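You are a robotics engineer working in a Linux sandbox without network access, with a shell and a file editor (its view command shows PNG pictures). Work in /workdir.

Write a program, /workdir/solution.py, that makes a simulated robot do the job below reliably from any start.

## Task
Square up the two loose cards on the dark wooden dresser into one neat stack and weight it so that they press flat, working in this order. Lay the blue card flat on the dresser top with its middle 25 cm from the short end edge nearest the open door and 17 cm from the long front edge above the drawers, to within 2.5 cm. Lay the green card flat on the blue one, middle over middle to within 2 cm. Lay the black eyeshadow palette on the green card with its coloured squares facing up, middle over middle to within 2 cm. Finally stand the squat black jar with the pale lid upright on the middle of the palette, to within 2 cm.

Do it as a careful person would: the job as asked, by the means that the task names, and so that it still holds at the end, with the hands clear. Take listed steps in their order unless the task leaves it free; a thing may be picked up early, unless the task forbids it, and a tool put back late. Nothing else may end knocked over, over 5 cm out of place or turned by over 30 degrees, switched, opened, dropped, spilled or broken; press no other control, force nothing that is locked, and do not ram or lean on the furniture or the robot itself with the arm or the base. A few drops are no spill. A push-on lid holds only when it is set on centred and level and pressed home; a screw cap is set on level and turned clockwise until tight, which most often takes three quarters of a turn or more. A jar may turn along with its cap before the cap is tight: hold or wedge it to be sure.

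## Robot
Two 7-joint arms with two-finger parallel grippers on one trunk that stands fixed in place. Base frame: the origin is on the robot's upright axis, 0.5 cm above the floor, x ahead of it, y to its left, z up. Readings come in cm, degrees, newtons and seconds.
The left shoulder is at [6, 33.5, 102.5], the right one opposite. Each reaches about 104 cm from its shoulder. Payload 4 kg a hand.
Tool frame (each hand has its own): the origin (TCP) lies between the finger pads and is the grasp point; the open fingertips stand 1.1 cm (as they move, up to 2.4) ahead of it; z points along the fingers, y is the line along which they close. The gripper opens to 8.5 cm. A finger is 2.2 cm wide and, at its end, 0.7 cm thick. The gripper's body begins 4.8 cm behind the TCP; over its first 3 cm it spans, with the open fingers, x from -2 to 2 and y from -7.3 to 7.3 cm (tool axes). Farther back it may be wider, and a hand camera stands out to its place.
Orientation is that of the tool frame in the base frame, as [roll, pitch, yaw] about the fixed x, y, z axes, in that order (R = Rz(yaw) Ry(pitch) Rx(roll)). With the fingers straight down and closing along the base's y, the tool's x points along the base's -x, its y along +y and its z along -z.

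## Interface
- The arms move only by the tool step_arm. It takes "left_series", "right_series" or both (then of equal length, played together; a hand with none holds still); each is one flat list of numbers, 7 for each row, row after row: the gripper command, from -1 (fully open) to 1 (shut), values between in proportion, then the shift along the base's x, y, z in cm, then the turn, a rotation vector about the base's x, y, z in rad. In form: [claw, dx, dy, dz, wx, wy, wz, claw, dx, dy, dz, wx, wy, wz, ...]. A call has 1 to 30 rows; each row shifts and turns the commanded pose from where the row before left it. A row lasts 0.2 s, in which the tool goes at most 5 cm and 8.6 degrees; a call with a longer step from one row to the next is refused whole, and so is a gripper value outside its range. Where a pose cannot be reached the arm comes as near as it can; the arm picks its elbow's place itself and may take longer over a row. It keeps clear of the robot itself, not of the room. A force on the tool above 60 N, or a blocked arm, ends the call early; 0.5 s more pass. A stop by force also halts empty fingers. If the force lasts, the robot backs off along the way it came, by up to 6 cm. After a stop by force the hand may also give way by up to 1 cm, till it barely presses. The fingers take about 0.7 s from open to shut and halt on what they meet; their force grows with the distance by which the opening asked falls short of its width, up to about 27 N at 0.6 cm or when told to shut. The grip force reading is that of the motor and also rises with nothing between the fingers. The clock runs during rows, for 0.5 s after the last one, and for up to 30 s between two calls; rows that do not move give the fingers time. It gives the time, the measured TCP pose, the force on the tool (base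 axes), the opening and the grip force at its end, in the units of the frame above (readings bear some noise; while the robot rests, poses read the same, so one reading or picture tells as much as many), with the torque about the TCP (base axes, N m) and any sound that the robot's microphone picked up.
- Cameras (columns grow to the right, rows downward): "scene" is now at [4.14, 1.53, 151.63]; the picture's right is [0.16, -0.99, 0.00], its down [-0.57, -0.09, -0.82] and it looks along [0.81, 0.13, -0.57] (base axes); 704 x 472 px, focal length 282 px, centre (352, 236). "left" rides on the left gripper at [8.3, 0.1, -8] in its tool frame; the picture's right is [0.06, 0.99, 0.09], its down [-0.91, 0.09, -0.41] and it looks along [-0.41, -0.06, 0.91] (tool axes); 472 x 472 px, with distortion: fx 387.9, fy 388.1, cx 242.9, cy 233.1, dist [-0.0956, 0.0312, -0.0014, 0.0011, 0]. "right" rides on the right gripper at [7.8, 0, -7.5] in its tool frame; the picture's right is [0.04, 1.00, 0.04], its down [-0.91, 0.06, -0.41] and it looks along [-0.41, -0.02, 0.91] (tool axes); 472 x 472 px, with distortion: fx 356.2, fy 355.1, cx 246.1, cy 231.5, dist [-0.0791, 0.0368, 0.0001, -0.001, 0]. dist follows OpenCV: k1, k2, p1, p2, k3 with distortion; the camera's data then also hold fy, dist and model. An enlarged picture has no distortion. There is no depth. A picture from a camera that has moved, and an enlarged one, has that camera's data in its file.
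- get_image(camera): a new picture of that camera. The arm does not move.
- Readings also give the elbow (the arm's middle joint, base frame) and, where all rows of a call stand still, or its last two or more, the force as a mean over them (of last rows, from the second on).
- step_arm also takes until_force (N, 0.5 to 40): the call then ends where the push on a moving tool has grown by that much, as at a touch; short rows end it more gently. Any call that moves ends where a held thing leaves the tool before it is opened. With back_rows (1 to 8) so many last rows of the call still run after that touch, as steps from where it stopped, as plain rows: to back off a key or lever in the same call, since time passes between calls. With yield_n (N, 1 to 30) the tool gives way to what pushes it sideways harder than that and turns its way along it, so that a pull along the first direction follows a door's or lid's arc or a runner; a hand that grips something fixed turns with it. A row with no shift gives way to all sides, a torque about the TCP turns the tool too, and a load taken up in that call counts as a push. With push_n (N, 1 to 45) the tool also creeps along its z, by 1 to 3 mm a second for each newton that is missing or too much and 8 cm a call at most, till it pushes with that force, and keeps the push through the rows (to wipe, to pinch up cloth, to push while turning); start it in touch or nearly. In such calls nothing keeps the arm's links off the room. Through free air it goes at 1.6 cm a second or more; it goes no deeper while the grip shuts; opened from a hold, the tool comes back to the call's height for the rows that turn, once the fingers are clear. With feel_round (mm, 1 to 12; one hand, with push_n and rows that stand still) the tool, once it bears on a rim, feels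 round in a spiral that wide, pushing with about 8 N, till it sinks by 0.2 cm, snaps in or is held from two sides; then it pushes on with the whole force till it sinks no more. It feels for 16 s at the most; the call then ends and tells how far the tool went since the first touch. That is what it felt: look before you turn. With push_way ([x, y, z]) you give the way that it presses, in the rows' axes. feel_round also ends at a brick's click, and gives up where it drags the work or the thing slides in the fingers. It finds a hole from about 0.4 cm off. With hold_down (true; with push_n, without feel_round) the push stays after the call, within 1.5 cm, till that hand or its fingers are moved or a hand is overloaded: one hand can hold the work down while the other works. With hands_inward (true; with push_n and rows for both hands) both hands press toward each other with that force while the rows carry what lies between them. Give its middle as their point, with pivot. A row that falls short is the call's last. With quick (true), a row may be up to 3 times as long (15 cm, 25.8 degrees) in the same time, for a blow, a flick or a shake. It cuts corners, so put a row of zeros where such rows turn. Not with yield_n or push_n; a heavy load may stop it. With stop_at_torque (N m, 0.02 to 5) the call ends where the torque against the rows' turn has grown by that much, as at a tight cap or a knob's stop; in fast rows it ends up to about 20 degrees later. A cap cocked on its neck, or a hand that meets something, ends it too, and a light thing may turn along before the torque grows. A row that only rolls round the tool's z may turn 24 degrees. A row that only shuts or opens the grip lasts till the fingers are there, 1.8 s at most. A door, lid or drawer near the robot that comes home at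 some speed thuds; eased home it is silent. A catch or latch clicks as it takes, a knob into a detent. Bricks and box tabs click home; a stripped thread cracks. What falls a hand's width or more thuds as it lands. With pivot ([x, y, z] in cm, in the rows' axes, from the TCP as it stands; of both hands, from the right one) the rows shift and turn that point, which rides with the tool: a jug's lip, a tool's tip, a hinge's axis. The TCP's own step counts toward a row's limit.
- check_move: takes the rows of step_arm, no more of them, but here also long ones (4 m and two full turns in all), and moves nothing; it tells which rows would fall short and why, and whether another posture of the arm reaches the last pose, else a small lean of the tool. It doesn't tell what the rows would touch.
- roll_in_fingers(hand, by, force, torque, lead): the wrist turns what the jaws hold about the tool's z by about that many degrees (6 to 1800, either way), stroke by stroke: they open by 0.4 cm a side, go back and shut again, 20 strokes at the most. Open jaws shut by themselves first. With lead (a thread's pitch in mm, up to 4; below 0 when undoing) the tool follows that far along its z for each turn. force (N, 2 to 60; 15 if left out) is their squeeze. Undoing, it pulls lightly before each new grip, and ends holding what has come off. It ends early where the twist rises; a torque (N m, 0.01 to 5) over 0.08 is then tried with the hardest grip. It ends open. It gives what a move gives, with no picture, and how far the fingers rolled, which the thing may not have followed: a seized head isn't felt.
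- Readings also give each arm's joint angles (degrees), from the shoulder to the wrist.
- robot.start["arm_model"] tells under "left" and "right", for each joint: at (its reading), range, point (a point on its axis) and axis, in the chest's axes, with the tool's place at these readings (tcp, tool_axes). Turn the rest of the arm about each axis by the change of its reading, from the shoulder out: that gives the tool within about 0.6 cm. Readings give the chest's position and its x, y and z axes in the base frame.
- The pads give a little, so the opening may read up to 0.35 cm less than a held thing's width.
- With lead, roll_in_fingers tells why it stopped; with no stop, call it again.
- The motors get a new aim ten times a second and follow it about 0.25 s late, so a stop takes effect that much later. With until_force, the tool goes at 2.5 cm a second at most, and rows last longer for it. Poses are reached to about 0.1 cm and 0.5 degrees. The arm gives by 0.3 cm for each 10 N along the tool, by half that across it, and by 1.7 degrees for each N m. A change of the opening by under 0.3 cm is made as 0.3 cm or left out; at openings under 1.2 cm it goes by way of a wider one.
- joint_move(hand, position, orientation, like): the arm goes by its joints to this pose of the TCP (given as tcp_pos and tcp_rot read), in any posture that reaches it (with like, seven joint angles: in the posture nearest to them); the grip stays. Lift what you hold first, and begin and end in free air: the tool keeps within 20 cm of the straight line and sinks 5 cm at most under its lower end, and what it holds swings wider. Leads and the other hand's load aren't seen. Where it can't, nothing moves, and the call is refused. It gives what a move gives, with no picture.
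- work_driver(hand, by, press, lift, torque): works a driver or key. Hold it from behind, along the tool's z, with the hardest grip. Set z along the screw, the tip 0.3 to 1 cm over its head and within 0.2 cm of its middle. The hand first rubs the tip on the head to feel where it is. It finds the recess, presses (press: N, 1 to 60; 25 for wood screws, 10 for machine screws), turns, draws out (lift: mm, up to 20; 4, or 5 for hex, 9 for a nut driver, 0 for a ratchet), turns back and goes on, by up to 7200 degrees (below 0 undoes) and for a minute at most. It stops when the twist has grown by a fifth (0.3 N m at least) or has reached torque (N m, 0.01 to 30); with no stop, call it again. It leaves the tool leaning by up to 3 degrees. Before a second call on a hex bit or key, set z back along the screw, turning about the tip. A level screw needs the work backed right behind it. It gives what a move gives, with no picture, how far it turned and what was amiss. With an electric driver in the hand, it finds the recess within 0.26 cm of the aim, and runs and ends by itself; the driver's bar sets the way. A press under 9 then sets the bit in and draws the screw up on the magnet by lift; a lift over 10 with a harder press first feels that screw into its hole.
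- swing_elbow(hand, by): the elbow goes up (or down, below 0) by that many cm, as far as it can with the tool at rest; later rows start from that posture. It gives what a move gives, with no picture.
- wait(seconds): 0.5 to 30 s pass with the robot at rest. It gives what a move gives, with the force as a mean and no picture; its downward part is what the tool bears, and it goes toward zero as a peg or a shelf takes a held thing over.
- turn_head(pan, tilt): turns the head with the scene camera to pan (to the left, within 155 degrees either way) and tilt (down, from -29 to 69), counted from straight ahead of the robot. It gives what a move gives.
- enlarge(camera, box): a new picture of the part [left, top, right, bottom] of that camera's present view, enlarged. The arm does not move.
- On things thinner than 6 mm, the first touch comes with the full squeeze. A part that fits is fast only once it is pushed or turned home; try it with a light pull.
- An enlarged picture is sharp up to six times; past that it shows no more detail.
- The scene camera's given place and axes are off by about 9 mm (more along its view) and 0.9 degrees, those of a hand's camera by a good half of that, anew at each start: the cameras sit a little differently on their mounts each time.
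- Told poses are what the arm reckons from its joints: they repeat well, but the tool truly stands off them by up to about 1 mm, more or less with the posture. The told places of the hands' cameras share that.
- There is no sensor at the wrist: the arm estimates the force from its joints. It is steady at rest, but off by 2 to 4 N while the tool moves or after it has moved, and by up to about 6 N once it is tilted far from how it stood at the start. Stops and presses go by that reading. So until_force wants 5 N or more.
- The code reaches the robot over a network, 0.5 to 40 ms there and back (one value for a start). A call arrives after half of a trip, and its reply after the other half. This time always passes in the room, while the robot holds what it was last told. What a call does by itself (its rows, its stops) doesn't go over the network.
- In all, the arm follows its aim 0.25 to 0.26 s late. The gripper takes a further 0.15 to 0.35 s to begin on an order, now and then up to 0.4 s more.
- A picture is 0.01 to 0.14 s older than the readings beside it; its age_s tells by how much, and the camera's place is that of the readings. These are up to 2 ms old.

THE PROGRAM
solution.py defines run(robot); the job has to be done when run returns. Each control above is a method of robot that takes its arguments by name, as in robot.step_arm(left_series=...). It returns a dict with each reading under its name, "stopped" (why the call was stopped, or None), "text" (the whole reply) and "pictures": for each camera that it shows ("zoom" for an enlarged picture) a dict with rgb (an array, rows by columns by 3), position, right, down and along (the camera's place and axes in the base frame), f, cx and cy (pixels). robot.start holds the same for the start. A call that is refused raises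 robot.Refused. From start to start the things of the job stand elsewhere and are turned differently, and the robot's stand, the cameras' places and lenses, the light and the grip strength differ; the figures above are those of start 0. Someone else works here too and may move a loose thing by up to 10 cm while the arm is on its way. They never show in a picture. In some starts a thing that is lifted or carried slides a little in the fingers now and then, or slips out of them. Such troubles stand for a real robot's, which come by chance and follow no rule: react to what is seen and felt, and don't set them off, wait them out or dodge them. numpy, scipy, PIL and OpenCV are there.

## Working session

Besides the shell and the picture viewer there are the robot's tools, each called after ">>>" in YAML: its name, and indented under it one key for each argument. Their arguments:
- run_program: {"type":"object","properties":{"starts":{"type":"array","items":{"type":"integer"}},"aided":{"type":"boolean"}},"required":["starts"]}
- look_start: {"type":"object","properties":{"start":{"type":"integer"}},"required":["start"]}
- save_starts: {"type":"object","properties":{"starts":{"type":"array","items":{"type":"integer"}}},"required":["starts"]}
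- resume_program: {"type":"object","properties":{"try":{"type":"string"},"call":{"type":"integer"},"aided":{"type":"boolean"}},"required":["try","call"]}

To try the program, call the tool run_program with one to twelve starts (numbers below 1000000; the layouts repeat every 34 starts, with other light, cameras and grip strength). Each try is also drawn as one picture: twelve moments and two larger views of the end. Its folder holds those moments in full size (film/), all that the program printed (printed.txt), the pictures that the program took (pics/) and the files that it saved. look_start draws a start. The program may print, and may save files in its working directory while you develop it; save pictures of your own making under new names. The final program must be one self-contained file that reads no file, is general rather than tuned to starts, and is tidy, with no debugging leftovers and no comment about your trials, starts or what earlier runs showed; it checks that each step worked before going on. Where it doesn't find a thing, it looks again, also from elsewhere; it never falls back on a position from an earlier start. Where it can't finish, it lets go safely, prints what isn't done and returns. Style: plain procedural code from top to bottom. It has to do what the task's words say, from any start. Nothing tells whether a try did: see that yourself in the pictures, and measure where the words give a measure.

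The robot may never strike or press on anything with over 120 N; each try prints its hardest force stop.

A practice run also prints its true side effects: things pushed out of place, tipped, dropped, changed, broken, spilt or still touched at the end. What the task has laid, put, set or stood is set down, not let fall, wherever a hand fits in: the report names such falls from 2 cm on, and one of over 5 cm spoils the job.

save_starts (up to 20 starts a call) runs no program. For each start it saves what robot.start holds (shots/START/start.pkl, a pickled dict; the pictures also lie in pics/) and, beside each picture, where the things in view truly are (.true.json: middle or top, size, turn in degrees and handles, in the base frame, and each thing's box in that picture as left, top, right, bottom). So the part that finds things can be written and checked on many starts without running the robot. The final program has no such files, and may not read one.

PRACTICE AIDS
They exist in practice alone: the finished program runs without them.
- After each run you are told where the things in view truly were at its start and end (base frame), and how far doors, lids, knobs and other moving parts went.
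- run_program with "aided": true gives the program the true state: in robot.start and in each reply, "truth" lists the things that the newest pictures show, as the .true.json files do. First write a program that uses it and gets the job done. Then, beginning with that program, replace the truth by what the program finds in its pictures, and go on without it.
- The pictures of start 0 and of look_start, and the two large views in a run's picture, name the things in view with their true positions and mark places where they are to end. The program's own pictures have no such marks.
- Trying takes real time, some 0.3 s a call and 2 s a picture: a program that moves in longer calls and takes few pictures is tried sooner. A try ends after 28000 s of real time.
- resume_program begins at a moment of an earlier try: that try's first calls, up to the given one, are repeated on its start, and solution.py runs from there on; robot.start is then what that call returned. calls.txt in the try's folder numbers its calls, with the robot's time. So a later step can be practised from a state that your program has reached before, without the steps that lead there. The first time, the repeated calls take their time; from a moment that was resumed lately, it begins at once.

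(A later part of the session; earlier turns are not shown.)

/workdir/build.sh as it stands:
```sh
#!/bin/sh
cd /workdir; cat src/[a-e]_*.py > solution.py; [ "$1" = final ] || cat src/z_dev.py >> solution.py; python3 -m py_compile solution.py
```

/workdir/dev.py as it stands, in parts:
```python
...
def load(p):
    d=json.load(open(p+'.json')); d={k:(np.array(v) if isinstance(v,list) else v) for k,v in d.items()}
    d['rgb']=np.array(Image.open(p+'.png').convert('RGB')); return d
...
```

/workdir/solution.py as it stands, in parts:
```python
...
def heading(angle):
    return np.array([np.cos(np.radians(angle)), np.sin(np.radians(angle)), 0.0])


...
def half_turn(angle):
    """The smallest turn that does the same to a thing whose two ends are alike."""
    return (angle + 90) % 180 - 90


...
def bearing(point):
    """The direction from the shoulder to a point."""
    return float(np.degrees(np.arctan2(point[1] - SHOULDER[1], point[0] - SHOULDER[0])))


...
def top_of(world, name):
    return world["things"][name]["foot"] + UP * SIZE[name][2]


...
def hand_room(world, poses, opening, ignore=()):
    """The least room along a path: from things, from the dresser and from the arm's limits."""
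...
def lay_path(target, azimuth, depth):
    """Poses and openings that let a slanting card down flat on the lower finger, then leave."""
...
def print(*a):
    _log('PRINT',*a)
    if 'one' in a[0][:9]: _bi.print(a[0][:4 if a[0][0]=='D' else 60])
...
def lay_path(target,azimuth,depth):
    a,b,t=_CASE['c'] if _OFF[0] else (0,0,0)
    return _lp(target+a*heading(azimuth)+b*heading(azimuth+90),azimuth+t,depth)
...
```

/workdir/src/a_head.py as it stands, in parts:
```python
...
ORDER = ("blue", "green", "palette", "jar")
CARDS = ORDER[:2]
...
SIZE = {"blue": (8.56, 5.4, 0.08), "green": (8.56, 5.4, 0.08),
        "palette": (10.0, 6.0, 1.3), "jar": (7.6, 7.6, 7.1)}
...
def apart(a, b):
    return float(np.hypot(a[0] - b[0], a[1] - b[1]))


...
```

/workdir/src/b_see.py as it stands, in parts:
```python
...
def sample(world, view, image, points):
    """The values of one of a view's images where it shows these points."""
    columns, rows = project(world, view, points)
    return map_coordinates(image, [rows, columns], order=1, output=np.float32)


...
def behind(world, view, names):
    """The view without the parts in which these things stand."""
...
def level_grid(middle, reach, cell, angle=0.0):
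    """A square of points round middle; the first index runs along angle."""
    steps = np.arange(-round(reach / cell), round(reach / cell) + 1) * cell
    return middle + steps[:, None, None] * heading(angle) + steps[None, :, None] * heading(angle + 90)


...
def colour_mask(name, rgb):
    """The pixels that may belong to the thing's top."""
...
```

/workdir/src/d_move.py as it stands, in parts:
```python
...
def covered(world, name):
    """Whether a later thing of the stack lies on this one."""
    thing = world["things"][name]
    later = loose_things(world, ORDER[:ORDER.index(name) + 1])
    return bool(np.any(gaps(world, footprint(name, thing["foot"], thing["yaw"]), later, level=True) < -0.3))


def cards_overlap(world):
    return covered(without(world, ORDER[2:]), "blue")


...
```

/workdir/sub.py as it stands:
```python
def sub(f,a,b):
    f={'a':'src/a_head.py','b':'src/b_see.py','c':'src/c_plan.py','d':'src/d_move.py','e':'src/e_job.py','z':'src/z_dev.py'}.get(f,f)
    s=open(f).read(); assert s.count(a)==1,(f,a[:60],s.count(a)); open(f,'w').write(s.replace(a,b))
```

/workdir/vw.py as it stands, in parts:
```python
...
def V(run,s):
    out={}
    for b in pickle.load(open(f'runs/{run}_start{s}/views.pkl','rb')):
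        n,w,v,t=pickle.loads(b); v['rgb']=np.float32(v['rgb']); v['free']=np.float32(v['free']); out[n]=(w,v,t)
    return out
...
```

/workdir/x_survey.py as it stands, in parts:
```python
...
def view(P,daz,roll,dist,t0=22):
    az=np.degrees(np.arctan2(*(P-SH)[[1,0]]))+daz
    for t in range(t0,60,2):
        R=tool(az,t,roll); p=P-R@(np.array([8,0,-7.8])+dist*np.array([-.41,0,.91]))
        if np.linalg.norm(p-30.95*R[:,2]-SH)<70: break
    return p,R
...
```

```bash
cd /workdir && cat src/z_dev.py x_sq.py lg.py; python3 lg.py 018 45 88 112 x y; ls runs/018*45*/ runs/018*45*/film
```

```text
# ---- dev logging
import pickle as _pk, time as _tm, builtins as _bi
_L=open('log.txt','w'); _T={}; _W=[]; _N=[0]
def _log(*a): _bi.print(*a,file=_L,flush=True)
def print(*a):
    _log('PRINT',*a)
    if 'one' in a[0][:9]: _bi.print(a[0][:4 if a[0][0]=='D' else 60])
def _truth(r):
    out=[]
    for t in r.get('truth') or []:
        if t['name'] in('expired card','eyeshadow palette','body butter jar'): out.append('%s%s %d/%d'%(t['name'][:3],t['centre'],t['yaw'],t['tilt']))
        else: _T[t['name']]=t
    return ' '.join(out)
class _R:
    def __init__(s,r): s.r=r; s.start=r.start; s.Refused=r.Refused
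    def __getattr__(s,n):
        def f(**k):
            r=getattr(s.r,n)(**k); _N[0]+=1
            if 'right_tcp_pos' in r:
                ex={a:b for a,b in r.items() if not a.startswith(('left','right_','right joints','chest','head','stopped')) and a not in('t','text','truth','pictures')}
                _log('#%d'%_N[0],n,r['t'],len(k.get('right_series',[]))//7,[a for a in k if a in('until_force','push_n')],r['right_tcp_pos'],'F',r['right_wrist_force'],'w',r['right_width'],r['right_grasp_force'],'q',np.round(r['right_joint angles']).astype(int),(r['stopped'] or '')[:110],ex or '')
            else: _log('#%d'%_N[0],n,_truth(r))
            return r
        return f
def _wrap(n,fmt):
    g=globals()[n]
    def f(*a,**k):
        t=_tm.time(); r=g(*a,**k)
        try: s=fmt(a,r)
        except Exception as e: s='logerr %r'%e
        if s: _log('   ',n,s,'(%.1fs)'%(_tm.time()-t))
        return r
    globals()[n]=f
_S={}
_wrap('search',lambda a,r:_S.update(s=r[0],f=None))
_wrap('fit_outline',lambda a,r:_S.update(f=r))
_wrap('find',lambda a,r:(a[4] not in(1,12) or r and apart(r['foot'],a[3])>.4) and '%s %s r%g %s score %.2f '%(a[1]['camera'],a[2],a[4],'ok' if r else 'NONE',_S['s'])+('%s %.1f sup %.2f seen %.2f sc %.3f'%(_S['f']['foot'].round(2),_S['f']['yaw'],_S['f']['support'],_S['f']['seen'],_S['f']['scale']) if _S['f'] else ''))
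_wrap('find_dresser',lambda a,r:'%.2f %.2f %s'%(r[0],r[1],np.round(r[2],2)))
_wrap('choose',lambda a,r:a[1].__name__!='plan_stroke' and (a[1].__name__ not in('plan_view','plan_detour') or r[0]<1 or r[1]!=a[2][0] if a[1].__name__=='plan_detour' else a[1].__name__!='plan_view' or r[0]<1) and '%s %.2f %s'%(a[1].__name__,r[0],[np.round(x,1).tolist() if not isinstance(x,str) else x for x in r[1] if not callable(x)]))
_wrap('touch_down',lambda a,r:'%.2f'%r)
def _mv(a,r):
    w={k:v for k,v in a[0].items() if k!='head'}; w['reading']={k:v for k,v in w['reading'].items() if k.startswith('right')}
    _W.append(_pk.dumps((_N[0],w,{k:(v.astype(np.uint8) if k in('rgb','free') else v) for k,v in r.items()},a[1].get('truth'))))
_wrap('make_view',_mv)
_run=run
def run(robot):
    try: _run(_R(robot))
    except Exception as e:
        import traceback; _log(traceback.format_exc()); _bi.print('CRASH',repr(e)[:100])
    finally:
        _pk.dump(_W,open('views.pkl','wb')); w=_pk.loads(_W[-1])[1]
        if 'corner' in w:
            _log('END goal',on_dresser(w,*GOAL).round(2),{n:(t['foot'].round(2).tolist(),round(float(t['yaw']))) for n,t in w['things'].items() if t})
            _bi.print('goal',on_dresser(w,*GOAL).round(1))
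            if 'dresser top left drawer' in _T: _log('END drawer',dresser_place(w,np.array(_T['dresser top left drawer']['centre'])).round(2))

_lp=lay_path; _OFF=[0]; _CASE={}
def lay_path(target,azimuth,depth):
    a,b,t=_CASE['c'] if _OFF[0] else (0,0,0)
    return _lp(target+a*heading(azimuth)+b*heading(azimuth+90),azimuth+t,depth)
_lg=lay_green
def lay_green(robot,world,p,r):
    _OFF[0]=0 if 'c' in _CASE else 1
    _CASE['c']=[(-1.5,3.5,-15),(2.5,-1,0),(-4,1.5,-8)][0 if world['corner'][1]<-12 else 1 if world['corner'][0]>55 else 2]
    try: _lg(robot,world,p,r)
    finally: _OFF[0]=0
"""compact digest of a run: lg.py RUNNO [start [from to]]"""
import sys,glob,re
run=sys.argv[1]
if len(sys.argv)>3:
    L=open(glob.glob(f'runs/{run}_start{sys.argv[2]}/log.txt')[0]).read().splitlines(); on=False
    for l in L:
        m=re.match(r'#(\d+)',l)
        if m: on=int(sys.argv[3])<=int(m[1])<=int(sys.argv[4])
        if on and (len(sys.argv)>5 or not re.search(r'r1\.5|r12 NONE',l)): print(re.sub(' +',' ',re.sub(r'stopped in row|step_arm|\(right hand\)|\(\d+\.\ds\)|,|\[\]| q \[.*?\]' if len(sys.argv)<7 else ',','',l))[:170])
else:
  for f in sorted(glob.glob(f'runs/{run}_start{sys.argv[2] if len(sys.argv)>2 else "*"}/log.txt')):
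    out=[]; n=0; last={}
    for l in open(f):
        m=re.match(r'#(\d+)',l)
        if m: n=int(m[1])
        if l.startswith('PRINT') and 'Done' not in l: out.append('#%d %s'%(n,l[6:].strip().replace('Trying the ','').replace(' again','')[:90]))
        m=re.search(r'choose plan_(slide|carry|overhang|view|detour|aside) (\S+)',l)
        if m and float(m[2])<0.5: out.append('%s=%s'%(m[1],m[2]))
        m=re.search(r'touch_down (\S+)',l)
        if m and abs(float(m[1]))>0.25: out.append('#%d touch %s'%(n,m[1]))
        if l.startswith('END drawer'): out.append(l[4:].strip())
    print(f.split('start')[1][:-8],'|','; '.join(out))
#88 step_arm 173.3 5 [] [72.35 -0.13 90.76] F [0.1 0.4 1.5] w 3.8 0.0 q [ 14 63 -43 38 39 74 -6] 
#89 step_arm 174.0 1 [] [72.8 -0.34 91.63] F [-0.4 0.5 -0.4] w 3.8 0.1 q [ 14 63 -43 36 39 75 -6] 
#90 step_arm 175.6 2 [] [68.72 -0.28 92.88] F [1.1 0.8 1.8] w 8.52 0.0 q [ 9 51 -43 65 43 55 -25] 
#91 get_image exp[83.2 -20.6 78.2] -71/90 exp[71.5 0.2 78.2] -122/90 eye[77.4 -32.0 78.8] -143/0 bod[66.4 -17.5 81.5] -126/0
 find right green r13 ok score 0.98 [71.3 0.09 78.02] 147.3 sup 1.00 seen 1.00 sc 1.010 (0.4s)
#92 enlarge exp[83.2 -20.6 78.2] -71/90 exp[71.5 0.2 78.2] -122/90 eye[77.4 -32.0 78.8] -143/0 bod[66.4 -17.5 81.5] -126/0
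 choose plan_transfer 1.93 ['palette' [83.1 -20.6 78.0] 19.1 0 0 24 0.0 0.4] (0.0s)
 choose plan_carry 0.68 [[76.6 -3.3 79.2] -32.7 1.8 1.1 0 [0.1 1.0]] (0.1s)
#93 step_arm 179.6 1 [] [68.73 -0.27 92.88] F [1.1 0.8 1.8] w 3.04 0.2 q [ 9 51 -43 64 43 55 -25] 
#94 joint_move 183.8 0 [] [62.18 5.92 90.12] F [1.6 3.2 0.8] w 3.04 0.1 q [ 51 80 -26 57 109 107 -43] 
#95 step_arm 185.3 5 [] [62.97 5.43 78.08] F [0.4 4.4 1.3] w 3.04 0.0 q [ 54 93 -19 46 106 101 -47] 
#96 enlarge exp[83.2 -20.6 78.2] -71/90 exp[71.5 0.2 78.2] -122/90 eye[77.4 -32.0 78.8] -143/0 bod[66.4 -17.5 81.5] -126/0
#97 step_arm 188.8 11 ['until_force'] [67.23 2.58 78.02] F [0.1 5.3 1.2] w 3.04 0.1 q [ 50 93 -18 46 109 98 -47] 
#98 step_arm 189.9 1 [] [67.26 2.62 78.06] F [0.8 5.0 1.0] w 1.32 0.0 q [ 50 93 -18 46 109 98 -47] 
#99 step_arm 191.1 1 [] [67.3 2.67 78.18] F [1.6 5.7 3.4] w 0.08 21.9 q [ 50 93 -18 46 109 98 -47] 
#100 step_arm 197.4 29 [] [80.88 -21.26 86.35] F [1.1 1.1 0.0] w 0.08 21.0 q [-21 66 -63 74 80 41 54] 
#101 step_arm 200.5 9 [] [78.25 -17.84 85.97] F [0.8 0.0 1.5] w 0.08 21.1 q [-12 61 -55 80 90 44 22] 
#102 step_arm 201.9 1 [] [78.26 -17.84 86.0] F [0.8 0.0 1.5] w 0.56 0.0 q [-12 61 -55 80 90 44 22] 
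#103 step_arm 204.8 12 [] [76.81 -17.87 84.51] F [5.2 -3.0 33.2] w 2.96 0.1 q [-13 61 -54 83 90 43 19] 
#104 step_arm 205.9 2 [] [76.23 -18.02 81.03] F [-0.6 0.6 2.0] w 3.0 0.1 q [-12 63 -51 84 94 42 14] stopped in row 2 (right hand): the force on the tool passed its limit 
PRINT Trying the green again: stopped in row 2 (right hand): the force on the tool passed its limit at 131 N (the readings are from after the stop); the commanded pose is
#105 step_arm 207.0 1 [] [76.15 -17.88 81.1] F [0.1 0.5 4.1] w 5.08 0.0 q [-11 63 -50 85 96 41 13] {'stops so far': '1 the hardest at 131 N'}
#106 step_arm 208.4 4 [] [72.94 -18.66 91.96] F [0.4 0.9 0.0] w 5.0 0.0 q [-16 51 -58 88 82 46 23] {'stops so far': '1 the hardest at 131 N'}
#107 step_arm 211.1 11 [] [80.67 -20.28 92.74] F [-0.1 1.5 0.7] w 8.48 0.1 q [ -7 62 -55 48 55 66 -23] {'stops so far': '1 the hardest at 131 N'}
#108 get_image exp[83.4 -20.6 78.2] -71/90 exp[80.8 -17.5 78.3] -88/90 eye[77.4 -32.0 78.8] -143/0 bod[27.7 -11.1 3.9] 119/89
 find right green r13 ok score 0.97 [ 80.62 -17.46 78.1 ] 2.0 sup 1.00 seen 1.00 sc 1.006 (0.4s)
#109 enlarge exp[83.4 -20.6 78.2] -71/90 exp[80.8 -17.5 78.3] -88/90 eye[77.4 -32.0 78.8] -143/0 bod[27.7 -11.1 3.9] 119/89
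 choose plan_nudge 1.30 [3.8 [79.7 -14.8 78.0] [-0.3 0.9 0.0] -30 30] (0.0s)
#110 step_arm 214.7 1 [] [80.67 -20.31 92.77] F [-0.1 1.3 0.8] w 0.0 22.8 q [ -7 62 -55 48 55 66 -23] {'stops so far': '1 the hardest at 131 N'}
#111 step_arm 216.2 4 [] [78.84 -12.98 91.72] F [0.9 0.1 1.2] w 0.0 23.7 q [ 9 56 -34 56 56 60 -65] {'stops so far': '1 the hardest at 131 N'}
#112 step_arm 220.8 11 ['until_force'] [78.88 -13.13 81.5] F [1.7 0.4 1.7] w 0.0 23.1 q [ 10 62 -30 62 62 50 -74] {'stops so far': '1 the hardest at 131 N'}
runs/018_start45/:
calls.txt
film
film.png
log.txt
pics
printed.txt
solution.py
views.pkl

runs/018_start45/film:
00_0s.png
01_27s.png
02_59s.png
03_102s.png
04_138s.png
05_176s.png
06_221s.png
07_275s.png
08_343s.png
09_452s.png
10_563s.png
11_669s.png
```

```bash
cd /workdir && cat vw.py; ./build.sh final; cat > /tmp/a.py <<'E'
import sys; sys.path.insert(0,'/workdir')
import pickle, numpy as np
from solution import *
Ws=[pickle.loads(x) for x in pickle.load(open('runs/018_start45/views.pkl','rb'))]
for n,w,v,t in Ws:
    if 80<n<110: print(n,{k:(x['foot'].round(1).tolist(),round(x['yaw'])) for k,x in w['things'].items()}, round(w['top'],2))
w=[w for n,w,v,t in Ws if n==96][0]
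target=top_of(w,'blue'); az=bearing(target)+half_turn(w['things']['blue']['yaw']-bearing(target))
for a,b,t in((0,0,0),(-1.5,3.5,-15)):
    down,o,leave=lay_path(target+a*heading(az)+b*heading(az+90),az+t,1.8)
    print(down[-1,:3,3].round(1),hand_room(w,down,3.0),hand_room(w,leave,3.0))
E
python3 /tmp/a.py
```

```text
from t_plan import *
def V(run,s):
    out={}
    for b in pickle.load(open(f'runs/{run}_start{s}/views.pkl','rb')):
        n,w,v,t=pickle.loads(b); v['rgb']=np.float32(v['rgb']); v['free']=np.float32(v['free']); out[n]=(w,v,t)
    return out
def show(w,v,t=None):
    im=dev.gam(v['rgb'],0.7).copy(); cs,_=cv2.findContours(np.uint8(v['free']),cv2.RETR_LIST,cv2.CHAIN_APPROX_SIMPLE); cv2.drawContours(im,cs,-1,(255,0,0),1); return im
if __name__=='__main__':
    ims=[]
    for a in sys.argv[1:]:
        r,s,ns=a.split(':'); d=V(r,s); ims+=[show(*d[int(n)]) for n in ns.split(',')]
    dev.mont(ims,'v/a.png',min(4,len(ims)),h=330)
82 {'blue': ([83.0, -20.6, 78.0], 19), 'green': ([72.6, -0.3, 78.0], 135), 'palette': ([77.1, -32.0, 78.0], 36), 'jar': ([66.1, -17.4, 78.0], 0)} 78.02
83 {'blue': ([83.0, -20.6, 78.0], 19), 'green': ([72.6, -0.3, 78.0], 135), 'palette': ([77.1, -32.0, 78.0], 36), 'jar': ([66.1, -17.4, 78.0], 0)} 78.02
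91 {'blue': ([83.0, -20.6, 78.0], 19), 'green': ([71.0, 0.2, 78.0], -32), 'palette': ([77.1, -32.0, 78.0], 36), 'jar': ([66.1, -17.4, 78.0], 0)} 78.02
92 {'blue': ([83.0, -20.6, 78.0], 19), 'green': ([71.3, 0.1, 78.0], 147), 'palette': ([77.1, -32.0, 78.0], 36), 'jar': ([66.1, -17.4, 78.0], 0)} 78.02
96 {'blue': ([83.0, -20.6, 78.0], 19), 'green': ([71.3, 0.1, 78.0], 147), 'palette': ([77.1, -32.0, 78.0], 36), 'jar': ([66.1, -17.4, 78.0], 0)} 78.02
108 {'blue': ([83.0, -20.6, 78.0], 19), 'green': ([83.0, -20.5, 78.1], 19), 'palette': ([77.1, -32.0, 78.0], 36), 'jar': ([66.1, -17.4, 78.0], 0)} 78.02
109 {'blue': ([83.0, -20.6, 78.0], 19), 'green': ([80.6, -17.5, 78.1], 2), 'palette': ([77.1, -32.0, 78.0], 36), 'jar': ([66.1, -17.4, 78.0], 0)} 78.02
[ 79.  -21.9  81.7] 2.298417959408195 1.9582823960386606
[ 76.2 -18.   81.7] -2.478563016660668 -3.3436515614994846
```

```bash
cd /workdir && python3 lg.py 018; for s in 35 45 80; do echo == $s; grep -nE "plan_nudge|touch_down|get_image" runs/018_start$s/log.txt | grep -A2 -B1 plan_nudge | grep -v '^--' | sed -E 's/eye.*//; s/^[0-9]+[:-]//; s/\([0-9.]+s\)//; s/  +/ /g' | head -32; done
```

```text
35 | #113 green: the jar had to be set aside.; #153 palette: the palette is not where it was.; drawer [ 33.16  12.81 -15.93]
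45 | #24 blue: the blue is not where it was.; #74 green: the green is not where it was.; #104 green: stopped in row 2 (right hand): the force on the tool passed its limit at 131 N (the; #186 jar: the jar is not in sight.; #207 jar: the jar is not in sight.; #228 jar: the jar is not in sight.; #249 jar: the jar is not in sight.; #270 jar: the jar is not in sight.; #291 jar: the jar is not in sight.; #312 jar: the jar is not in sight.; #333 jar: the jar is not in sight.; #354 jar: the jar is not in sight.; #356 Not done: jar not in place.; drawer [ 33.04  12.97 -15.72]
80 | #99 palette: stopped in row 7 (right hand): the held thing left the tool; the commanded pose i; #116 touch 0.32; drawer [ 33.04  12.42 -15.94]
== 35
#94 get_image exp[83.8, -6.8, 78.1] -64/90 exp[79.1, -6.8, 78.2] -71/90 
 choose plan_nudge 0.20 [4.1, [75.1, -8.3, 78.1], [-0.9, -0.4, 0.0], -15, 14] 
 choose plan_nudge 1.30 [4.1, [75.1, -8.3, 78.1], [-0.9, -0.4, 0.0], 0, 14] 
#97 get_image exp[83.8, -6.8, 78.1] -64/90 exp[79.1, -6.8, 78.2] -71/90 
#101 get_image exp[83.8, -6.8, 78.1] -64/90 exp[79.1, -6.8, 78.2] -71/90 
#116 get_image exp[83.8, -6.8, 78.1] -64/90 exp[79.1, -6.8, 78.2] -71/90 
 choose plan_nudge 1.25 [4.0, [75.1, -8.3, 78.1], [-0.9, -0.4, 0.0], 0, 14] 
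 touch_down -0.08 
#125 get_image exp[85.3, -6.5, 78.1] -68/90 exp[82.8, -5.1, 78.2] -72/90 
 choose plan_nudge 1.30 [2.2, [81.6, -2.7, 78.1], [-0.4, 0.9, 0.0], 15, 45] 
 touch_down -0.09 
#134 get_image exp[85.3, -6.5, 78.1] -68/90 exp[83.5, -6.8, 78.2] -70/90 
 choose plan_nudge 1.30 [1.8, [79.5, -8.4, 78.1], [-0.9, -0.4, 0.0], 0, 14] 
 touch_down -0.07 
#143 get_image exp[85.4, -6.5, 78.1] -68/90 exp[85.6, -6.2, 78.2] -71/90 
== 45
#108 get_image exp[83.4, -20.6, 78.2] -71/90 exp[80.8, -17.5, 78.3] -88/90 
 choose plan_nudge 1.30 [3.8, [79.7, -14.8, 78.0], [-0.3, 0.9, 0.0], -30, 30] 
 touch_down 0.01 
#117 get_image exp[83.5, -20.9, 78.2] -70/90 exp[81.8, -20.8, 78.3] -81/90 
 choose plan_nudge 1.30 [1.6, [77.3, -21.9, 78.0], [-0.9, -0.3, 0.0], 0, 14] 
 touch_down -0.00 
#126 get_image exp[84.8, -20.4, 78.2] -70/90 exp[83.6, -20.1, 78.3] -81/90 
 choose plan_nudge 1.24 [1.2, [81.0, -17.7, 78.0], [-0.3, 0.9, 0.0], 0, 30] 
 touch_down 0.00 
#135 get_image exp[84.8, -20.4, 78.2] -70/90 exp[83.9, -20.7, 78.3] -76/90 
 choose plan_nudge 1.30 [1.0, [79.6, -22.2, 78.0], [-0.9, -0.3, 0.0], 0, 14] 
 touch_down -0.02 
#144 get_image exp[85.9, -20.0, 78.2] -70/90 exp[85.2, -20.3, 78.3] -76/90 
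== 80
#66 get_image exp[85.7, -6.0, 78.5] -52/90 exp[88.2, -5.3, 78.6] -52/90 
 choose plan_nudge 1.30 [2.4, [91.7, -2.6, 78.5], [0.8, 0.6, 0.0], 30, 14] 
 touch_down -0.03 
#75 get_image exp[85.7, -6.0, 78.5] -52/90 exp[86.2, -6.7, 78.6] -53/90 
 choose plan_nudge 0.39 [0.9, [88.0, -8.7, 78.5], [0.6, -0.8, 0.0], -45, 14] 
 touch_down -0.01 
#84 get_image exp[85.6, -5.8, 78.5] -51/90 exp[85.6, -6.0, 78.6] -52/90 
```

```bash
cd /workdir && cat src/b_see.py
```

```text
# ---------------------------------------------------------------- cameras

def camera_pose(view, mount):
    """A camera's place and axes, given the error of its mount (shift, rotation vector)."""
    axes = np.column_stack([view["right"], view["down"], view["along"]])
    return view["position"] + axes @ mount[:3], axes @ Rotation.from_rotvec(mount[3:]).as_matrix()


def to_pixels(view, local):
    """Columns and rows of points given in the camera's axes."""
    depth = np.maximum(local[..., 2], 0.5)
    x, y = np.clip(local[..., 0] / depth, -2, 2), np.clip(local[..., 1] / depth, -2, 2)
    k1, k2, p1, p2, k3 = view.get("dist", np.zeros(5))
    r2 = np.minimum(x * x + y * y, 1.6)
    radial = 1 + k1 * r2 + k2 * r2 ** 2 + k3 * r2 ** 3
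    xd = x * radial + 2 * p1 * x * y + p2 * (r2 + 2 * x * x)
    yd = y * radial + 2 * p2 * x * y + p1 * (r2 + 2 * y * y)
    return view["f"] * xd + view["cx"] - 0.5, view.get("fy", view["f"]) * yd + view["cy"] - 0.5


def project(world, view, points):
    place, axes = camera_pose(view, world["mounts"][view["camera"]])
    return to_pixels(view, (points - place) @ axes)


def sample(world, view, image, points):
    """The values of one of a view's images where it shows these points."""
    columns, rows = project(world, view, points)
    return map_coordinates(image, [rows, columns], order=1, output=np.float32)


def make_view(world, reply, camera):
    """A reply's picture, with a mask of what the fingers leave free."""
    pictures = reply["pictures"]
    view = dict(pictures.get("zoom") or pictures[camera], camera=camera)
    view["rgb"] = np.asarray(view["rgb"], np.float32)
    free = np.ones(view["rgb"].shape[:2], np.uint8)
    if camera == "right":
        for side in (-1, 1):
            points = transform(tool_pose(world), finger_points(world["reading"]["right_width"], side))
            pixels = np.column_stack(project(world, view, points)).astype(np.int32)
            cv2.fillConvexPoly(free, cv2.convexHull(pixels[:10]), 0)
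            cv2.fillConvexPoly(free, cv2.convexHull(pixels[6:]), 0)
    view["free"] = cv2.erode(free, np.ones((9, 9), np.uint8)).astype(np.float32)
    return view


def behind(world, view, names):
    """The view without the parts in which these things stand."""
    free = view["free"].copy()
    for name in names:
        thing = world["things"][name]
        rim = thing["foot"] + 1.05 * footprint(name, np.zeros(3), thing["yaw"])
        pixels = np.column_stack(project(world, view, np.vstack([rim, rim + UP * SIZE[name][2]])))
        cv2.fillConvexPoly(free, cv2.convexHull(np.round(pixels).astype(np.int32)), 0)
    return dict(view, free=free)


def level_grid(middle, reach, cell, angle=0.0):
    """A square of points round middle; the first index runs along angle."""
    steps = np.arange(-round(reach / cell), round(reach / cell) + 1) * cell
    return middle + steps[:, None, None] * heading(angle) + steps[None, :, None] * heading(angle + 90)


# ---------------------------------------------------------------- finding things

def rectangle(length, width, middle=(0.0, 0.0)):
    """Points along a rectangle's sides, and their outward normals."""
    points, normals = [], []
    for angle, out, span in ((0, length, width), (90, width, length),
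                             (180, length, width), (270, width, length)):
        for along in np.linspace(0.4 - span / 2, span / 2 - 0.4, round(span / 0.4)):
            points.append(np.append(middle, 0) + heading(angle) * out / 2 + heading(angle + 90) * along)
            normals.append(heading(angle))
    return np.array(points), np.array(normals)


def outline(name, yaw, scale, to_camera):
    """The edges by which a thing is known, from the middle of its top, and their normals."""
    if name == "jar":
        normals = np.array([heading(angle) for angle in range(0, 360, 6)])
        points = normals * LID_RADIUS * scale
        points[np.sum(normals * (to_camera - points), axis=1) > 0, 2] = -LID_HEIGHT
        return points, normals
    if name == "palette":
        pans = [rectangle(*PAN_SIZE, np.multiply(cell, PAN_PITCH))
                for cell in itertools.product((-1.5, -0.5, 0.5, 1.5), (-0.5, 0.5))]
        points, normals = np.concatenate(pans, axis=1)
    else:
        points, normals = rectangle(*SIZE[name][:2])
    return scale * points @ spin(yaw).T, normals @ spin(yaw).T


def contrast_image(name, rgb):
    """An image in which the thing is brighter than what lies round it."""
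    red, green, blue = np.moveaxis(rgb, -1, 0)
    if name == "blue":
        return blue - (red + green) / 2
    if name == "green":
        return green - 0.8 * red - 0.2 * blue
    if name == "jar":
        return 70 * np.log(10 + blue) - 42 * np.log(10 + red)
    return 40 * np.log(10 + rgb.max(axis=-1))


def colour_mask(name, rgb):
    """The pixels that may belong to the thing's top."""
    smooth = cv2.GaussianBlur(rgb, (0, 0), 1.0)
    red, green, blue = np.moveaxis(np.log(smooth + 6), -1, 0)
    if name == "blue":
        mask = (blue - red > 0.18) & (blue - green > 0.04)
    elif name == "green":
        mask = (green - red > 0.1) & (green - blue > 0.08)
    elif name == "jar":
        mask = (np.abs(red - blue - 0.1) < 0.5) & (np.abs(red - green) < 0.3) & (smooth[..., 1] > 25)
    else:
        mask = smooth.max(axis=-1) > 20
    return mask.astype(np.float32)


def search(world, view, name, near, reach):
    """The best match of a thing's outline round a place: (score, foot, yaw)."""
    cell, half = 0.15, 44
    top = near + UP * SIZE[name][2]
    grid = level_grid(top, reach + cell * half, cell)
    seen = cv2.erode(np.float32(sample(world, view, view["free"], grid) > 0.99), np.ones((5, 5)))
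    flat = sample(world, view, cv2.GaussianBlur(contrast_image(name, view["rgb"]), (0, 0), 0.7), grid)
    slopes = np.gradient(cv2.GaussianBlur(flat, (0, 0), 0.8 if name == "palette" else 1.4))
    slopes = slopes / np.sqrt(slopes[0] ** 2 + slopes[1] ** 2 + 2.0 ** 2) * seen
    colour = sample(world, view, colour_mask(name, view["rgb"]), grid) * seen
    fill = (cv2.blur(colour, (25, 25)) + 0.02) / (cv2.blur(seen, (25, 25)) + 0.02)
    allowed = np.clip(fill / 0.55, 0, 1) * (np.linalg.norm(grid - top, axis=-1) <= reach)
    if "corner" in world:
        allowed *= np.all(dresser_place(world, grid)[..., :2] > -1.5, axis=-1)

    to_camera = camera_pose(view, world["mounts"][view["camera"]])[0] - top
    best = (0.0, near, 0.0)
    for yaw in [0] if name == "jar" else range(0, 180, 4):
        points, normals = outline(name, yaw, 1.0, to_camera)
        points = points - (to_camera - points) * (points[:, 2:] / (to_camera[2] - points[:, 2:]))
        cells = tuple(np.clip(np.round(points[:, :2].T / cell).astype(int) + half, 0, 2 * half))
        sums = []
        for image, weights in ((slopes[0], -normals[:, 0]), (slopes[1], -normals[:, 1]), (seen, 1.0)):
            kernel = np.zeros((2 * half + 1, 2 * half + 1), np.float32)
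            np.add.at(kernel, cells, weights / len(points))
            sums.append(cv2.filter2D(image, -1, kernel, borderType=cv2.BORDER_CONSTANT))
        score = allowed * (sums[0] + sums[1]) / (0.25 + 0.75 * np.maximum(sums[2], 0.5))
        peak = np.unravel_index(np.argmax(score), score.shape)
        if score[peak] > best[0]:
            best = (float(score[peak]), grid[peak] - top + near, float(yaw))
    return best


def fit_outline(world, view, name, foot, yaw):
    """Fit a thing's outline to the edges in a picture, from a close guess."""
    image = cv2.GaussianBlur(contrast_image(name, view["rgb"]), (0, 0), 0.7)
    place, axes = camera_pose(view, world["mounts"][view["camera"]])
    scale = 1.0
    for span in (0.6, 0.4, 0.3):
        top = foot + UP * SIZE[name][2]
        points, normals = outline(name, yaw, scale, place - top)
        offsets = np.arange(-span, span + 0.001, 0.01)
        lines = top + points[:, None] + offsets[:, None] * normals[:, None]
        fall = -gaussian_filter1d(sample(world, view, image, lines), 5, order=1, mode="nearest") / 0.01
        shift = offsets[np.argmax(fall, axis=1)]
        seen = sample(world, view, view["free"], lines).min(axis=1) > 0.99
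        sharp = seen & (fall.max(axis=1) > 25)
        effect = np.column_stack([normals[:, :2], np.cross(points, normals)[:, 2],
                                  np.sum(points * normals, axis=1)])
        change = np.zeros(4)
        for spread in (0.4, 0.2, 0.1, 0.05):
            weighted = effect.T * sharp / (1 + ((shift - effect @ change) / spread) ** 2)
            change = np.linalg.solve(weighted @ effect + np.diag([0.1, 0.1, 1, 10]), weighted @ shift)
        foot, yaw = foot + np.append(change[:2], 0), yaw + np.degrees(change[2])
        scale *= 1 + change[3]
    good = sharp & (np.abs(shift - effect @ change) < 0.12 + 0.001 * np.linalg.norm(place - top))
    edges = (top + points + shift[:, None] * normals)[good]
    inside = sample(world, view, colour_mask(name, view["rgb"]), edges - 0.3 * normals[good])
    return {"foot": foot, "yaw": yaw, "scale": scale, "support": good.sum() / max(seen.sum(), 1),
            "seen": seen.mean(), "colour": inside.sum() / max(good.sum(), 1),
            "good": good, "rays": (edges - place) @ axes}


def find(world, view, name, near, reach, share=0.4):
    """A thing's pose in a picture that shows at least that share of its outline, or None.

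    near also gives the height that the thing is taken to stand on.
    """
    score, foot, yaw = search(world, view, name, near, reach)
    if score < share:
        return None
    found = fit_outline(world, view, name, foot, yaw)
    matches = found["support"] > 0.6 and found["colour"] > 0.4 and abs(found["scale"] - 1) < 0.15
    return found if matches and found["seen"] >= share else None


def find_dresser(world, views, inside):
    """Find the corner of the top, where two long edges meet squarely in all views alike.

    inside is a point of the top, in the part near that corner.
    """
    cell, reach, arm = 0.15, 55.0, 240
    grid = level_grid(inside, reach, cell)
    field, count = np.zeros(grid.shape[:2], complex), np.zeros(grid.shape[:2])
    for view in views:
        seen = cv2.erode(np.float32(sample(world, view, view["free"], grid) > 0.99), np.ones((9, 9)))
        doubled, energy = 0, 0.02 ** 2
        for channel in np.moveaxis(np.log(cv2.GaussianBlur(view["rgb"], (0, 0), 0.7) + 8), -1, 0):
            dx, dy = np.gradient(cv2.GaussianBlur(sample(world, view, channel, grid), (0, 0), 0.8))
            doubled, energy = doubled + (dx + 1j * dy) ** 2, energy + dx ** 2 + dy ** 2
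        field += seen * doubled / (energy + 0.05 * np.sqrt(energy))
        count += seen
    field /= count + 1
    middle = len(grid) // 2
    corners = slice(middle - round(38 / cell), middle)

    def best_corner(angle):
        turn = cv2.getRotationMatrix2D((middle, middle), -angle, 1.0)
        across = np.float32(np.real(field * np.exp(-2j * np.radians(angle))))
        across = cv2.warpAffine(across, turn, across.shape)
        end_edge = cv2.blur(across, (arm, 1), anchor=(0, 0))[corners, corners]
        front_edge = cv2.blur(-across, (1, arm), anchor=(0, 0))[corners, corners]
        score = np.sqrt(np.maximum(end_edge, 0) * np.maximum(front_edge, 0))
        peak = np.unravel_index(np.argmax(score), score.shape)
        place = inside + spin(angle)[:, :2] @ (np.add(peak, corners.start - middle) * cell)
        return float(score[peak]), float(angle), tuple(place[:2])

    rough = max(best_corner(angle) for angle in np.arange(-75, 30, 0.75))[1]
    return max(best_corner(angle) for angle in rough + np.arange(-0.75, 0.8, 0.15))


def calibrate(world, sightings):
    """Solve for the cameras' mounts and the top's height from many views of the two cards.

    sightings holds (view, name, found).
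    """
    spread = np.tile(np.repeat([0.6, 0.012], 3), 2) * np.repeat([1.0, 1.7], 6)

    def misfits(x):
        parts = []
        for view, name, found in sightings:
            place, axes = camera_pose(view, x[:6] if view["camera"] == "right" else x[6:12])
            card_x, card_y, yaw = x[15:].reshape(2, 3)[CARDS.index(name)]
            top = np.array([card_x, card_y, x[12] + SIZE[name][2]])
            points, normals = (part[found["good"]] for part in outline(name, 0, 1.0, None))
            rays = found["rays"] @ axes.T
            hits = place + rays * ((top[2] - place[2]) / rays[:, 2:])
            gaps = np.sum(((hits - top) @ spin(yaw) - points * [x[13], x[14], 1]) * normals, axis=1)
            parts.append(gaps if view["camera"] == "right" else gaps / 3)
        return parts

    def residuals(x):
        return np.concatenate([np.concatenate(misfits(x)) / 0.05, x[:12] / spread, (x[13:15] - 1) / 0.03])

    first = [[*world["things"][name]["foot"][:2], world["things"][name]["yaw"]] for name in CARDS]
    start = np.concatenate([world["mounts"]["right"], world["mounts"]["scene"], [world["top"], 1, 1], *first])
    x = least_squares(residuals, least_squares(residuals, start, x_scale="jac").x,
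                      loss="soft_l1", x_scale="jac").x
    if max(np.mean(np.abs(part)) for part in misfits(x)) > 0.12:
        raise Trouble("the views of the cards do not agree")
    world["mounts"], world["top"] = {"right": x[:6], "scene": x[6:12]}, x[12]
    for name, (card_x, card_y, yaw) in zip(CARDS, x[15:].reshape(2, 3)):
        world["things"][name] = {"foot": np.array([card_x, card_y, x[12]]), "yaw": yaw}
```

```bash
cd /workdir && cat sub.py && cat > /tmp/a.py <<'E'
import sys; sys.path.insert(0,'/workdir')
from sub import sub
sub('b','''def find_dresser(''','''def find_covered(world, view, name, cover):
    """The pose of a card that best explains what shows of it round its cover, which the view leaves out."""
    cell = 0.1
    grid = level_grid(np.append(cover["foot"][:2], top_of(world, name)[2]), 14.0, cell, cover["yaw"])
    evidence = sample(world, view, view["free"] * (2 * colour_mask(name, view["rgb"]) - 1), grid)
    distance = np.linalg.norm((grid - cover["foot"])[..., :2], axis=-1)
    best = (-np.inf, None)
    for turn in range(-90, 90, 3):
        inside = np.abs(level_grid(np.zeros(3), 5.2, cell, -turn)) < np.divide(SIZE[name], 2)
        score = cv2.filter2D(evidence, -1, np.float32(inside.all(axis=-1)) * cell ** 2, borderType=cv2.BORDER_CONSTANT)
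        score -= 0.5 * distance + 0.01 * abs(turn) + 100 * (distance > 9)
        peak = np.unravel_index(np.argmax(score), score.shape)
        if score[peak] > best[0]:
            best = (score[peak], {"foot": grid[peak], "yaw": cover["yaw"] + turn})
    return best[1]


def find_dresser(''')
E
python3 /tmp/a.py; ./build.sh final; cat > t_cov.py <<'E'
from vw import *
import time,glob
for a in sys.argv[1:]:
  for f in sorted(glob.glob(f'runs/{a}_start*/views.pkl')):
    s=f.split('start')[1].split('/')[0]; out=[]
    d=V(a,s); ks=sorted(d)
    for n,nx in zip(ks,ks[1:]):
        w,v,t=d[n]
        if v['camera']!='right' or 'corner' not in w or len(w['things'])<4 or not t or v['position'][2]<w['top']+17: continue
        w=d[nx][0]
        if not cards_overlap(w): continue
        c=sorted([x for x in t if x['name']=='expired card'],key=lambda x:x['centre'][2])
        if len(c)<2: continue
        r=[]
        for name,tr in zip(CARDS,c):
            if not covered(w,name): continue
            later=ORDER[ORDER.index(name)+1:]
            t0=time.time(); g=find_covered(w,behind(w,v,later),name,w['things'][later[0]])
            r.append('%s(%.1f %.1f %d)'%(name[0],*(g['foot'][:2]-tr['centre'][:2]),half_turn(g['yaw']-tr['yaw']-90)))
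        out.append('#%d off%.1f '%(n,apart(c[0]['centre'],c[1]['centre']))+''.join(r))
    print(a,s,' '.join(out))
print(time.time()-t0)
E
python3 t_cov.py 018 016
```

```text
def sub(f,a,b):
    f={'a':'src/a_head.py','b':'src/b_see.py','c':'src/c_plan.py','d':'src/d_move.py','e':'src/e_job.py','z':'src/z_dev.py'}.get(f,f)
    s=open(f).read(); assert s.count(a)==1,(f,a[:60],s.count(a)); open(f,'w').write(s.replace(a,b))
018 35 #92 off4.7 b(0.1 -0.1 2) #94 off4.7 b(0.0 -0.0 2) #97 off4.7 b(-0.1 -0.0 2) #101 off4.7 b(-0.1 -0.0 2) #107 off4.7 b(0.1 -0.2 0) #112 off4.7 b(-0.1 -0.0 2) #116 off4.7 b(0.2 0.1 2) #125 off2.9 b(0.0 -0.0 1) #134 off1.8 b(0.1 -0.1 0) #143 off0.4 b(-0.1 -0.1 0) #146 off0.4 b(-0.0 -0.1 0) #149 off0.4 b(-0.2 0.1 0) #157 off0.4 b(-0.2 -0.0 0) #159 off0.4 b(-0.1 -0.0 0) #175 off0.4 b(0.2 0.3 -3)g(-0.2 -0.1 0) #178 off0.4 b(0.2 0.3 -3)g(-0.2 -0.1 0) #182 off0.4 b(0.2 0.3 -3)g(-0.2 -0.1 0) #188 off0.4 b(0.2 0.3 -3)g(-0.2 -0.1 0) #193 off0.4 b(0.2 0.3 -3)g(-0.2 -0.1 0)
018 45 #108 off4.0 b(-0.3 0.0 -1) #117 off1.7 b(-0.3 0.0 0) #126 off1.2 b(-0.4 0.0 0) #135 off0.9 b(-0.3 -0.0 0) #144 off0.8 b(-0.2 0.0 0) #147 off0.8 b(-0.2 0.0 0) #150 off0.8 b(-0.2 -0.1 0) #165 off0.8 b(-1.0 -0.3 -6)g(-0.4 -0.0 0) #168 off0.8 b(-1.0 -0.3 -6)g(-0.4 -0.0 0) #172 off0.8 b(-1.0 -0.3 -6)g(-0.4 -0.0 0) #176 off0.8 b(-1.0 -0.3 -6)g(-0.4 -0.0 0) #180 off0.8 b(-1.0 -0.3 -6)g(-0.4 -0.0 0) #184 off0.8 b(-1.0 -0.3 -6)g(-0.4 -0.0 0) #189 off0.8 b(-1.0 -0.3 -6)g(-0.4 -0.0 0) #193 off0.8 b(-1.0 -0.3 -6)g(-0.4 -0.0 0) #197 off0.8 b(-1.0 -0.3 -6)g(-0.4 -0.0 0) #201 off0.8 b(-1.0 -0.3 -6)g(-0.4 -0.0 0) #205 off0.8 b(-1.0 -0.3 -6)g(-0.4 -0.0 0) #210 off0.8 b(-1.0 -0.3 -6)g(-0.4 -0.0 0) #214 off0.8 b(-1.0 -0.3 -6)g(-0.4 -0.0 0) #218 off0.8 b(-1.0 -0.3 -6)g(-0.4 -0.0 0) #222 off0.8 b(-1.0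 -0.3 -6)g(-0.4 -0.0 0) #226 off0.8 b(-1.0 -0.3 -6)g(-0.4 -0.0 0) #231 off0.8 b(-1.0 -0.3 -6)g(-0.4 -0.0 0) #235 off0.8 b(-1.0 -0.3 -6)g(-0.4 -0.0 0) #239 off0.8 b(-1.0 -0.3 -6)g(-0.4 -0.0 0) #243 off0.8 b(-1.0 -0.3 -6)g(-0.4 -0.0 0) #247 off0.8 b(-1.0 -0.3 -6)g(-0.4 -0.0 0) #252 off0.8 b(-1.0 -0.3 -6)g(-0.4 -0.0 0) #256 off0.8 b(-1.0 -0.3 -6)g(-0.4 -0.0 0) #260 off0.8 b(-1.0 -0.3 -6)g(-0.4 -0.0 0) #264 off0.8 b(-1.0 -0.3 -6)g(-0.4 -0.0 0) #268 off0.8 b(-1.0 -0.3 -6)g(-0.4 -0.0 0) #273 off0.8 b(-1.0 -0.3 -6)g(-0.4 -0.0 0) #277 off0.8 b(-1.0 -0.3 -6)g(-0.4 -0.0 0) #281 off0.8 b(-1.0 -0.3 -6)g(-0.4 -0.0 0) #285 off0.8 b(-1.0 -0.3 -6)g(-0.4 -0.0 0) #289 off0.8 b(-1.0 -0.3 -6)g(-0.4 -0.0 0) #294 off0.8 b(-1.0 -0.3 -6)g(-0.4 -0.0 0) #298 off0.8 b(-1.0 -0.3 -6)g(-0.4 -0.0 0) #302 off0.8 b(-1.0 -0.3 -6)g(-0.4 -0.0 0) #306 off0.8 b(-1.0 -0.3 -6)g(-0.4 -0.0 0) #310 off0.8 b(-1.0 -0.3 -6)g(-0.4 -0.0 0) #315 off0.8 b(-1.0 -0.3 -6)g(-0.4 -0.0 0) #319 off0.8 b(-1.0 -0.3 -6)g(-0.4 -0.0 0) #323 off0.8 b(-1.0 -0.3 -6)g(-0.4 -0.0 0) #327 off0.8 b(-1.0 -0.3 -6)g(-0.4 -0.0 0) #331 off0.8 b(-1.0 -0.3 -6)g(-0.4 -0.0 0) #336 off0.8 b(-1.0 -0.3 -6)g(-0.4 -0.0 0) #340 off0.8 b(-1.0 -0.3 -6)g(-0.4 -0.0 0) #344 off0.8 b(-1.0 -0.3 -6)g(-0.4 -0.0 0) #348 off0.8 b(-1.0 -0.3 -6)g(-0.4 -0.0 0) #352 off0.8 b(-1.0 -0.3 -6)g(-0.4 -0.0 0)
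018 80 #66 off2.6 b(0.0 0.0 0) #75 off0.9 b(-0.0 0.0 -1) #84 off0.2 b(-0.0 -0.1 1) #87 off0.2 b(-0.1 0.1 1) #90 off0.2 b(-0.1 0.1 1) #103 off0.2 b(0.1 -0.1 -1) #120 off0.2 b(0.1 -0.1 -1)g(-0.1 0.0 0) #123 off0.2 b(0.1 -0.1 -1)g(-0.1 0.0 0) #127 off0.2 b(0.1 -0.1 -1)g(-0.1 0.0 0) #133 off0.2 b(0.1 -0.1 -1)g(-0.1 0.0 0) #138 off0.2 b(0.1 -0.1 -1)g(-0.1 0.0 0)
016 11 #98 off0.2 b(0.1 -0.2 0) #101 off0.2 b(0.1 -0.2 0) #115 off0.3 b(0.1 -0.2 0)g(0.1 0.1 0) #118 off0.3 b(0.1 -0.2 0)g(0.1 0.1 0) #122 off0.3 b(0.1 -0.2 0)g(0.1 0.1 0) #127 off0.3 b(0.1 -0.2 0)g(0.1 0.1 0) #132 off0.3 b(0.1 -0.2 0)g(0.2 0.1 0)
016 41 #88 off0.1 b(-0.1 -0.1 0) #91 off0.1 b(-0.1 -0.1 0) #105 off0.1 b(-0.1 -0.1 0)g(0.1 -0.0 0) #108 off0.1 b(-0.1 -0.1 0)g(0.1 -0.0 0) #112 off0.1 b(-0.1 -0.1 0)g(0.1 -0.0 0) #117 off0.1 b(-0.1 -0.1 0)g(0.1 -0.0 0) #122 off0.0 b(-0.1 -0.1 0)g(0.0 -0.0 0)
016 46 #63 off0.5 b(0.1 0.1 0) #66 off0.5 b(0.1 0.0 0) #80 off0.6 b(0.0 -0.6 0)g(-0.1 0.1 0) #83 off0.6 b(0.0 -0.6 0)g(-0.1 0.1 0) #87 off0.6 b(0.0 -0.6 0)g(-0.1 0.1 0) #92 off0.6 b(0.0 -0.6 0)g(-0.1 0.1 0) #97 off0.6 b(0.0 -0.6 0)g(-0.1 0.1 0)
016 47 #96 off0.2 b(-0.2 -0.1 0) #99 off0.2 b(-0.2 -0.1 0) #111 off0.2 b(-0.2 -0.1 0) #113 off0.2 b(-0.2 -0.1 0) #127 off0.2 b(-0.2 -0.1 0)g(0.1 -0.1 0) #130 off0.2 b(-0.2 -0.1 0)g(0.1 -0.1 0) #134 off0.2 b(-0.2 -0.1 0)g(0.1 -0.1 0) #139 off0.2 b(-0.2 -0.1 0)g(0.1 -0.1 0) #144 off0.2 b(-0.2 -0.1 0)g(0.1 -0.1 0)
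016 48 #97 off0.1 b(-0.0 0.1 0) #100 off0.1 b(-0.0 0.1 0) #114 off0.1 b(-0.0 0.1 0)g(-0.0 -0.1 0) #117 off0.1 b(-0.0 0.1 0)g(-0.0 -0.1 0) #121 off0.1 b(-0.0 0.1 0)g(-0.0 -0.1 0) #126 off0.1 b(-0.0 0.1 0)g(-0.0 -0.1 0) #131 off0.1 b(-0.0 0.1 0)g(-0.0 -0.1 0)
016 49 #98 off0.2 b(-0.1 -0.2 0) #101 off0.2 b(-0.1 -0.2 0) #115 off0.2 b(-0.1 -0.2 0)g(0.2 -0.1 0) #118 off0.2 b(-0.1 -0.2 0)g(0.2 -0.1 0) #122 off0.2 b(-0.1 -0.2 0)g(0.2 -0.1 0) #127 off0.2 b(-0.1 -0.2 0)g(0.2 -0.1 0) #132 off0.3 b(-0.1 -0.2 0)g(0.1 -0.0 0)
0.18429136276245117
```

```bash
cd /workdir && python3 lg.py 018 45 66 74 x | grep -v "^#.. [0-9]" | cut -c1-150; python3 lg.py 018 35 146 153 x | grep -v "^#... [0-9]"| cut -c1-150
```

```text
#70 get_image exp[83.2 -20.6 78.2] -71/90 exp[72.8 -0.2 78.2] -135/90 eye[77.4 -32.0 78.8] -143/0 bod[66.4 -17.5 81.5] -126/0
 find right green r13 ok score 0.98 [72.62 -0.21 78.02] 135.1 sup 1.00 seen 1.00 sc 1.010 
#71 enlarge exp[83.2 -20.6 78.2] -71/90 exp[72.8 -0.2 78.2] -135/90 eye[77.4 -32.0 78.8] -143/0 bod[66.4 -17.5 81.5] -126/0
 choose plan_transfer 1.93 ['palette' [83.1 -20.6 78.0] 19.1 0 0 24 0.0 0.4] 
 choose plan_overhang 0.88 [18 21] 
 choose plan_slide 0.79 ['green' [71.0 0.2 78.0] -32.4 0.0 0.0] 
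#74 get_image exp[83.2 -20.6 78.2] -71/90 exp[72.8 -0.2 78.2] -135/90 eye[77.4 -32.0 78.8] -143/0 bod[66.4 -17.5 81.5] -126/0
 find right green r2 NONE score 0.28 [74.1 -1.69 78.02] 134.8 sup 0.50 seen 1.00 sc 1.014 
PRINT Trying the green again: the green is not where it was.
#146 get_image exp[85.4 -6.5 78.1] -68/90 exp[85.6 -6.2 78.2] -71/90 eye[81.1 -20.4 78.7] -129/0 bod[64.8 -4.7 81.5] -123/0
 find right green r13 ok score 0.99 [85.55 -6.22 78.21] 18.7 sup 1.00 seen 1.00 sc 1.014 
#147 enlarge exp[85.4 -6.5 78.1] -68/90 exp[85.6 -6.2 78.2] -71/90 eye[81.1 -20.4 78.7] -129/0 bod[64.8 -4.7 81.5] -123/0
#149 get_image exp[85.4 -6.5 78.1] -68/90 exp[85.6 -6.2 78.2] -71/90 eye[81.1 -20.4 78.7] -129/0 bod[64.8 -4.7 81.5] -123/0
 find right palette r13 ok score 0.94 [ 81.05 -20.36 78.13] 50.7 sup 1.00 seen 1.00 sc 0.996 
#150 enlarge exp[85.4 -6.5 78.1] -68/90 exp[85.6 -6.2 78.2] -71/90 eye[81.1 -20.4 78.7] -129/0 bod[64.8 -4.7 81.5] -123/0
 choose plan_transfer 1.41 ['palette' [85.6 -6.2 78.3] 18.7 0 0 24 2.0 0.4] 
#153 get_image exp[85.4 -6.5 78.1] -68/90 exp[85.6 -6.2 78.2] -71/90 eye[90.2 -22.8 78.7] -130/0 bod[64.8 -4.7 81.5] -123/0
 find right palette r2 NONE score 0.12 
PRINT Trying the palette again: the palette is not where it was.
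```

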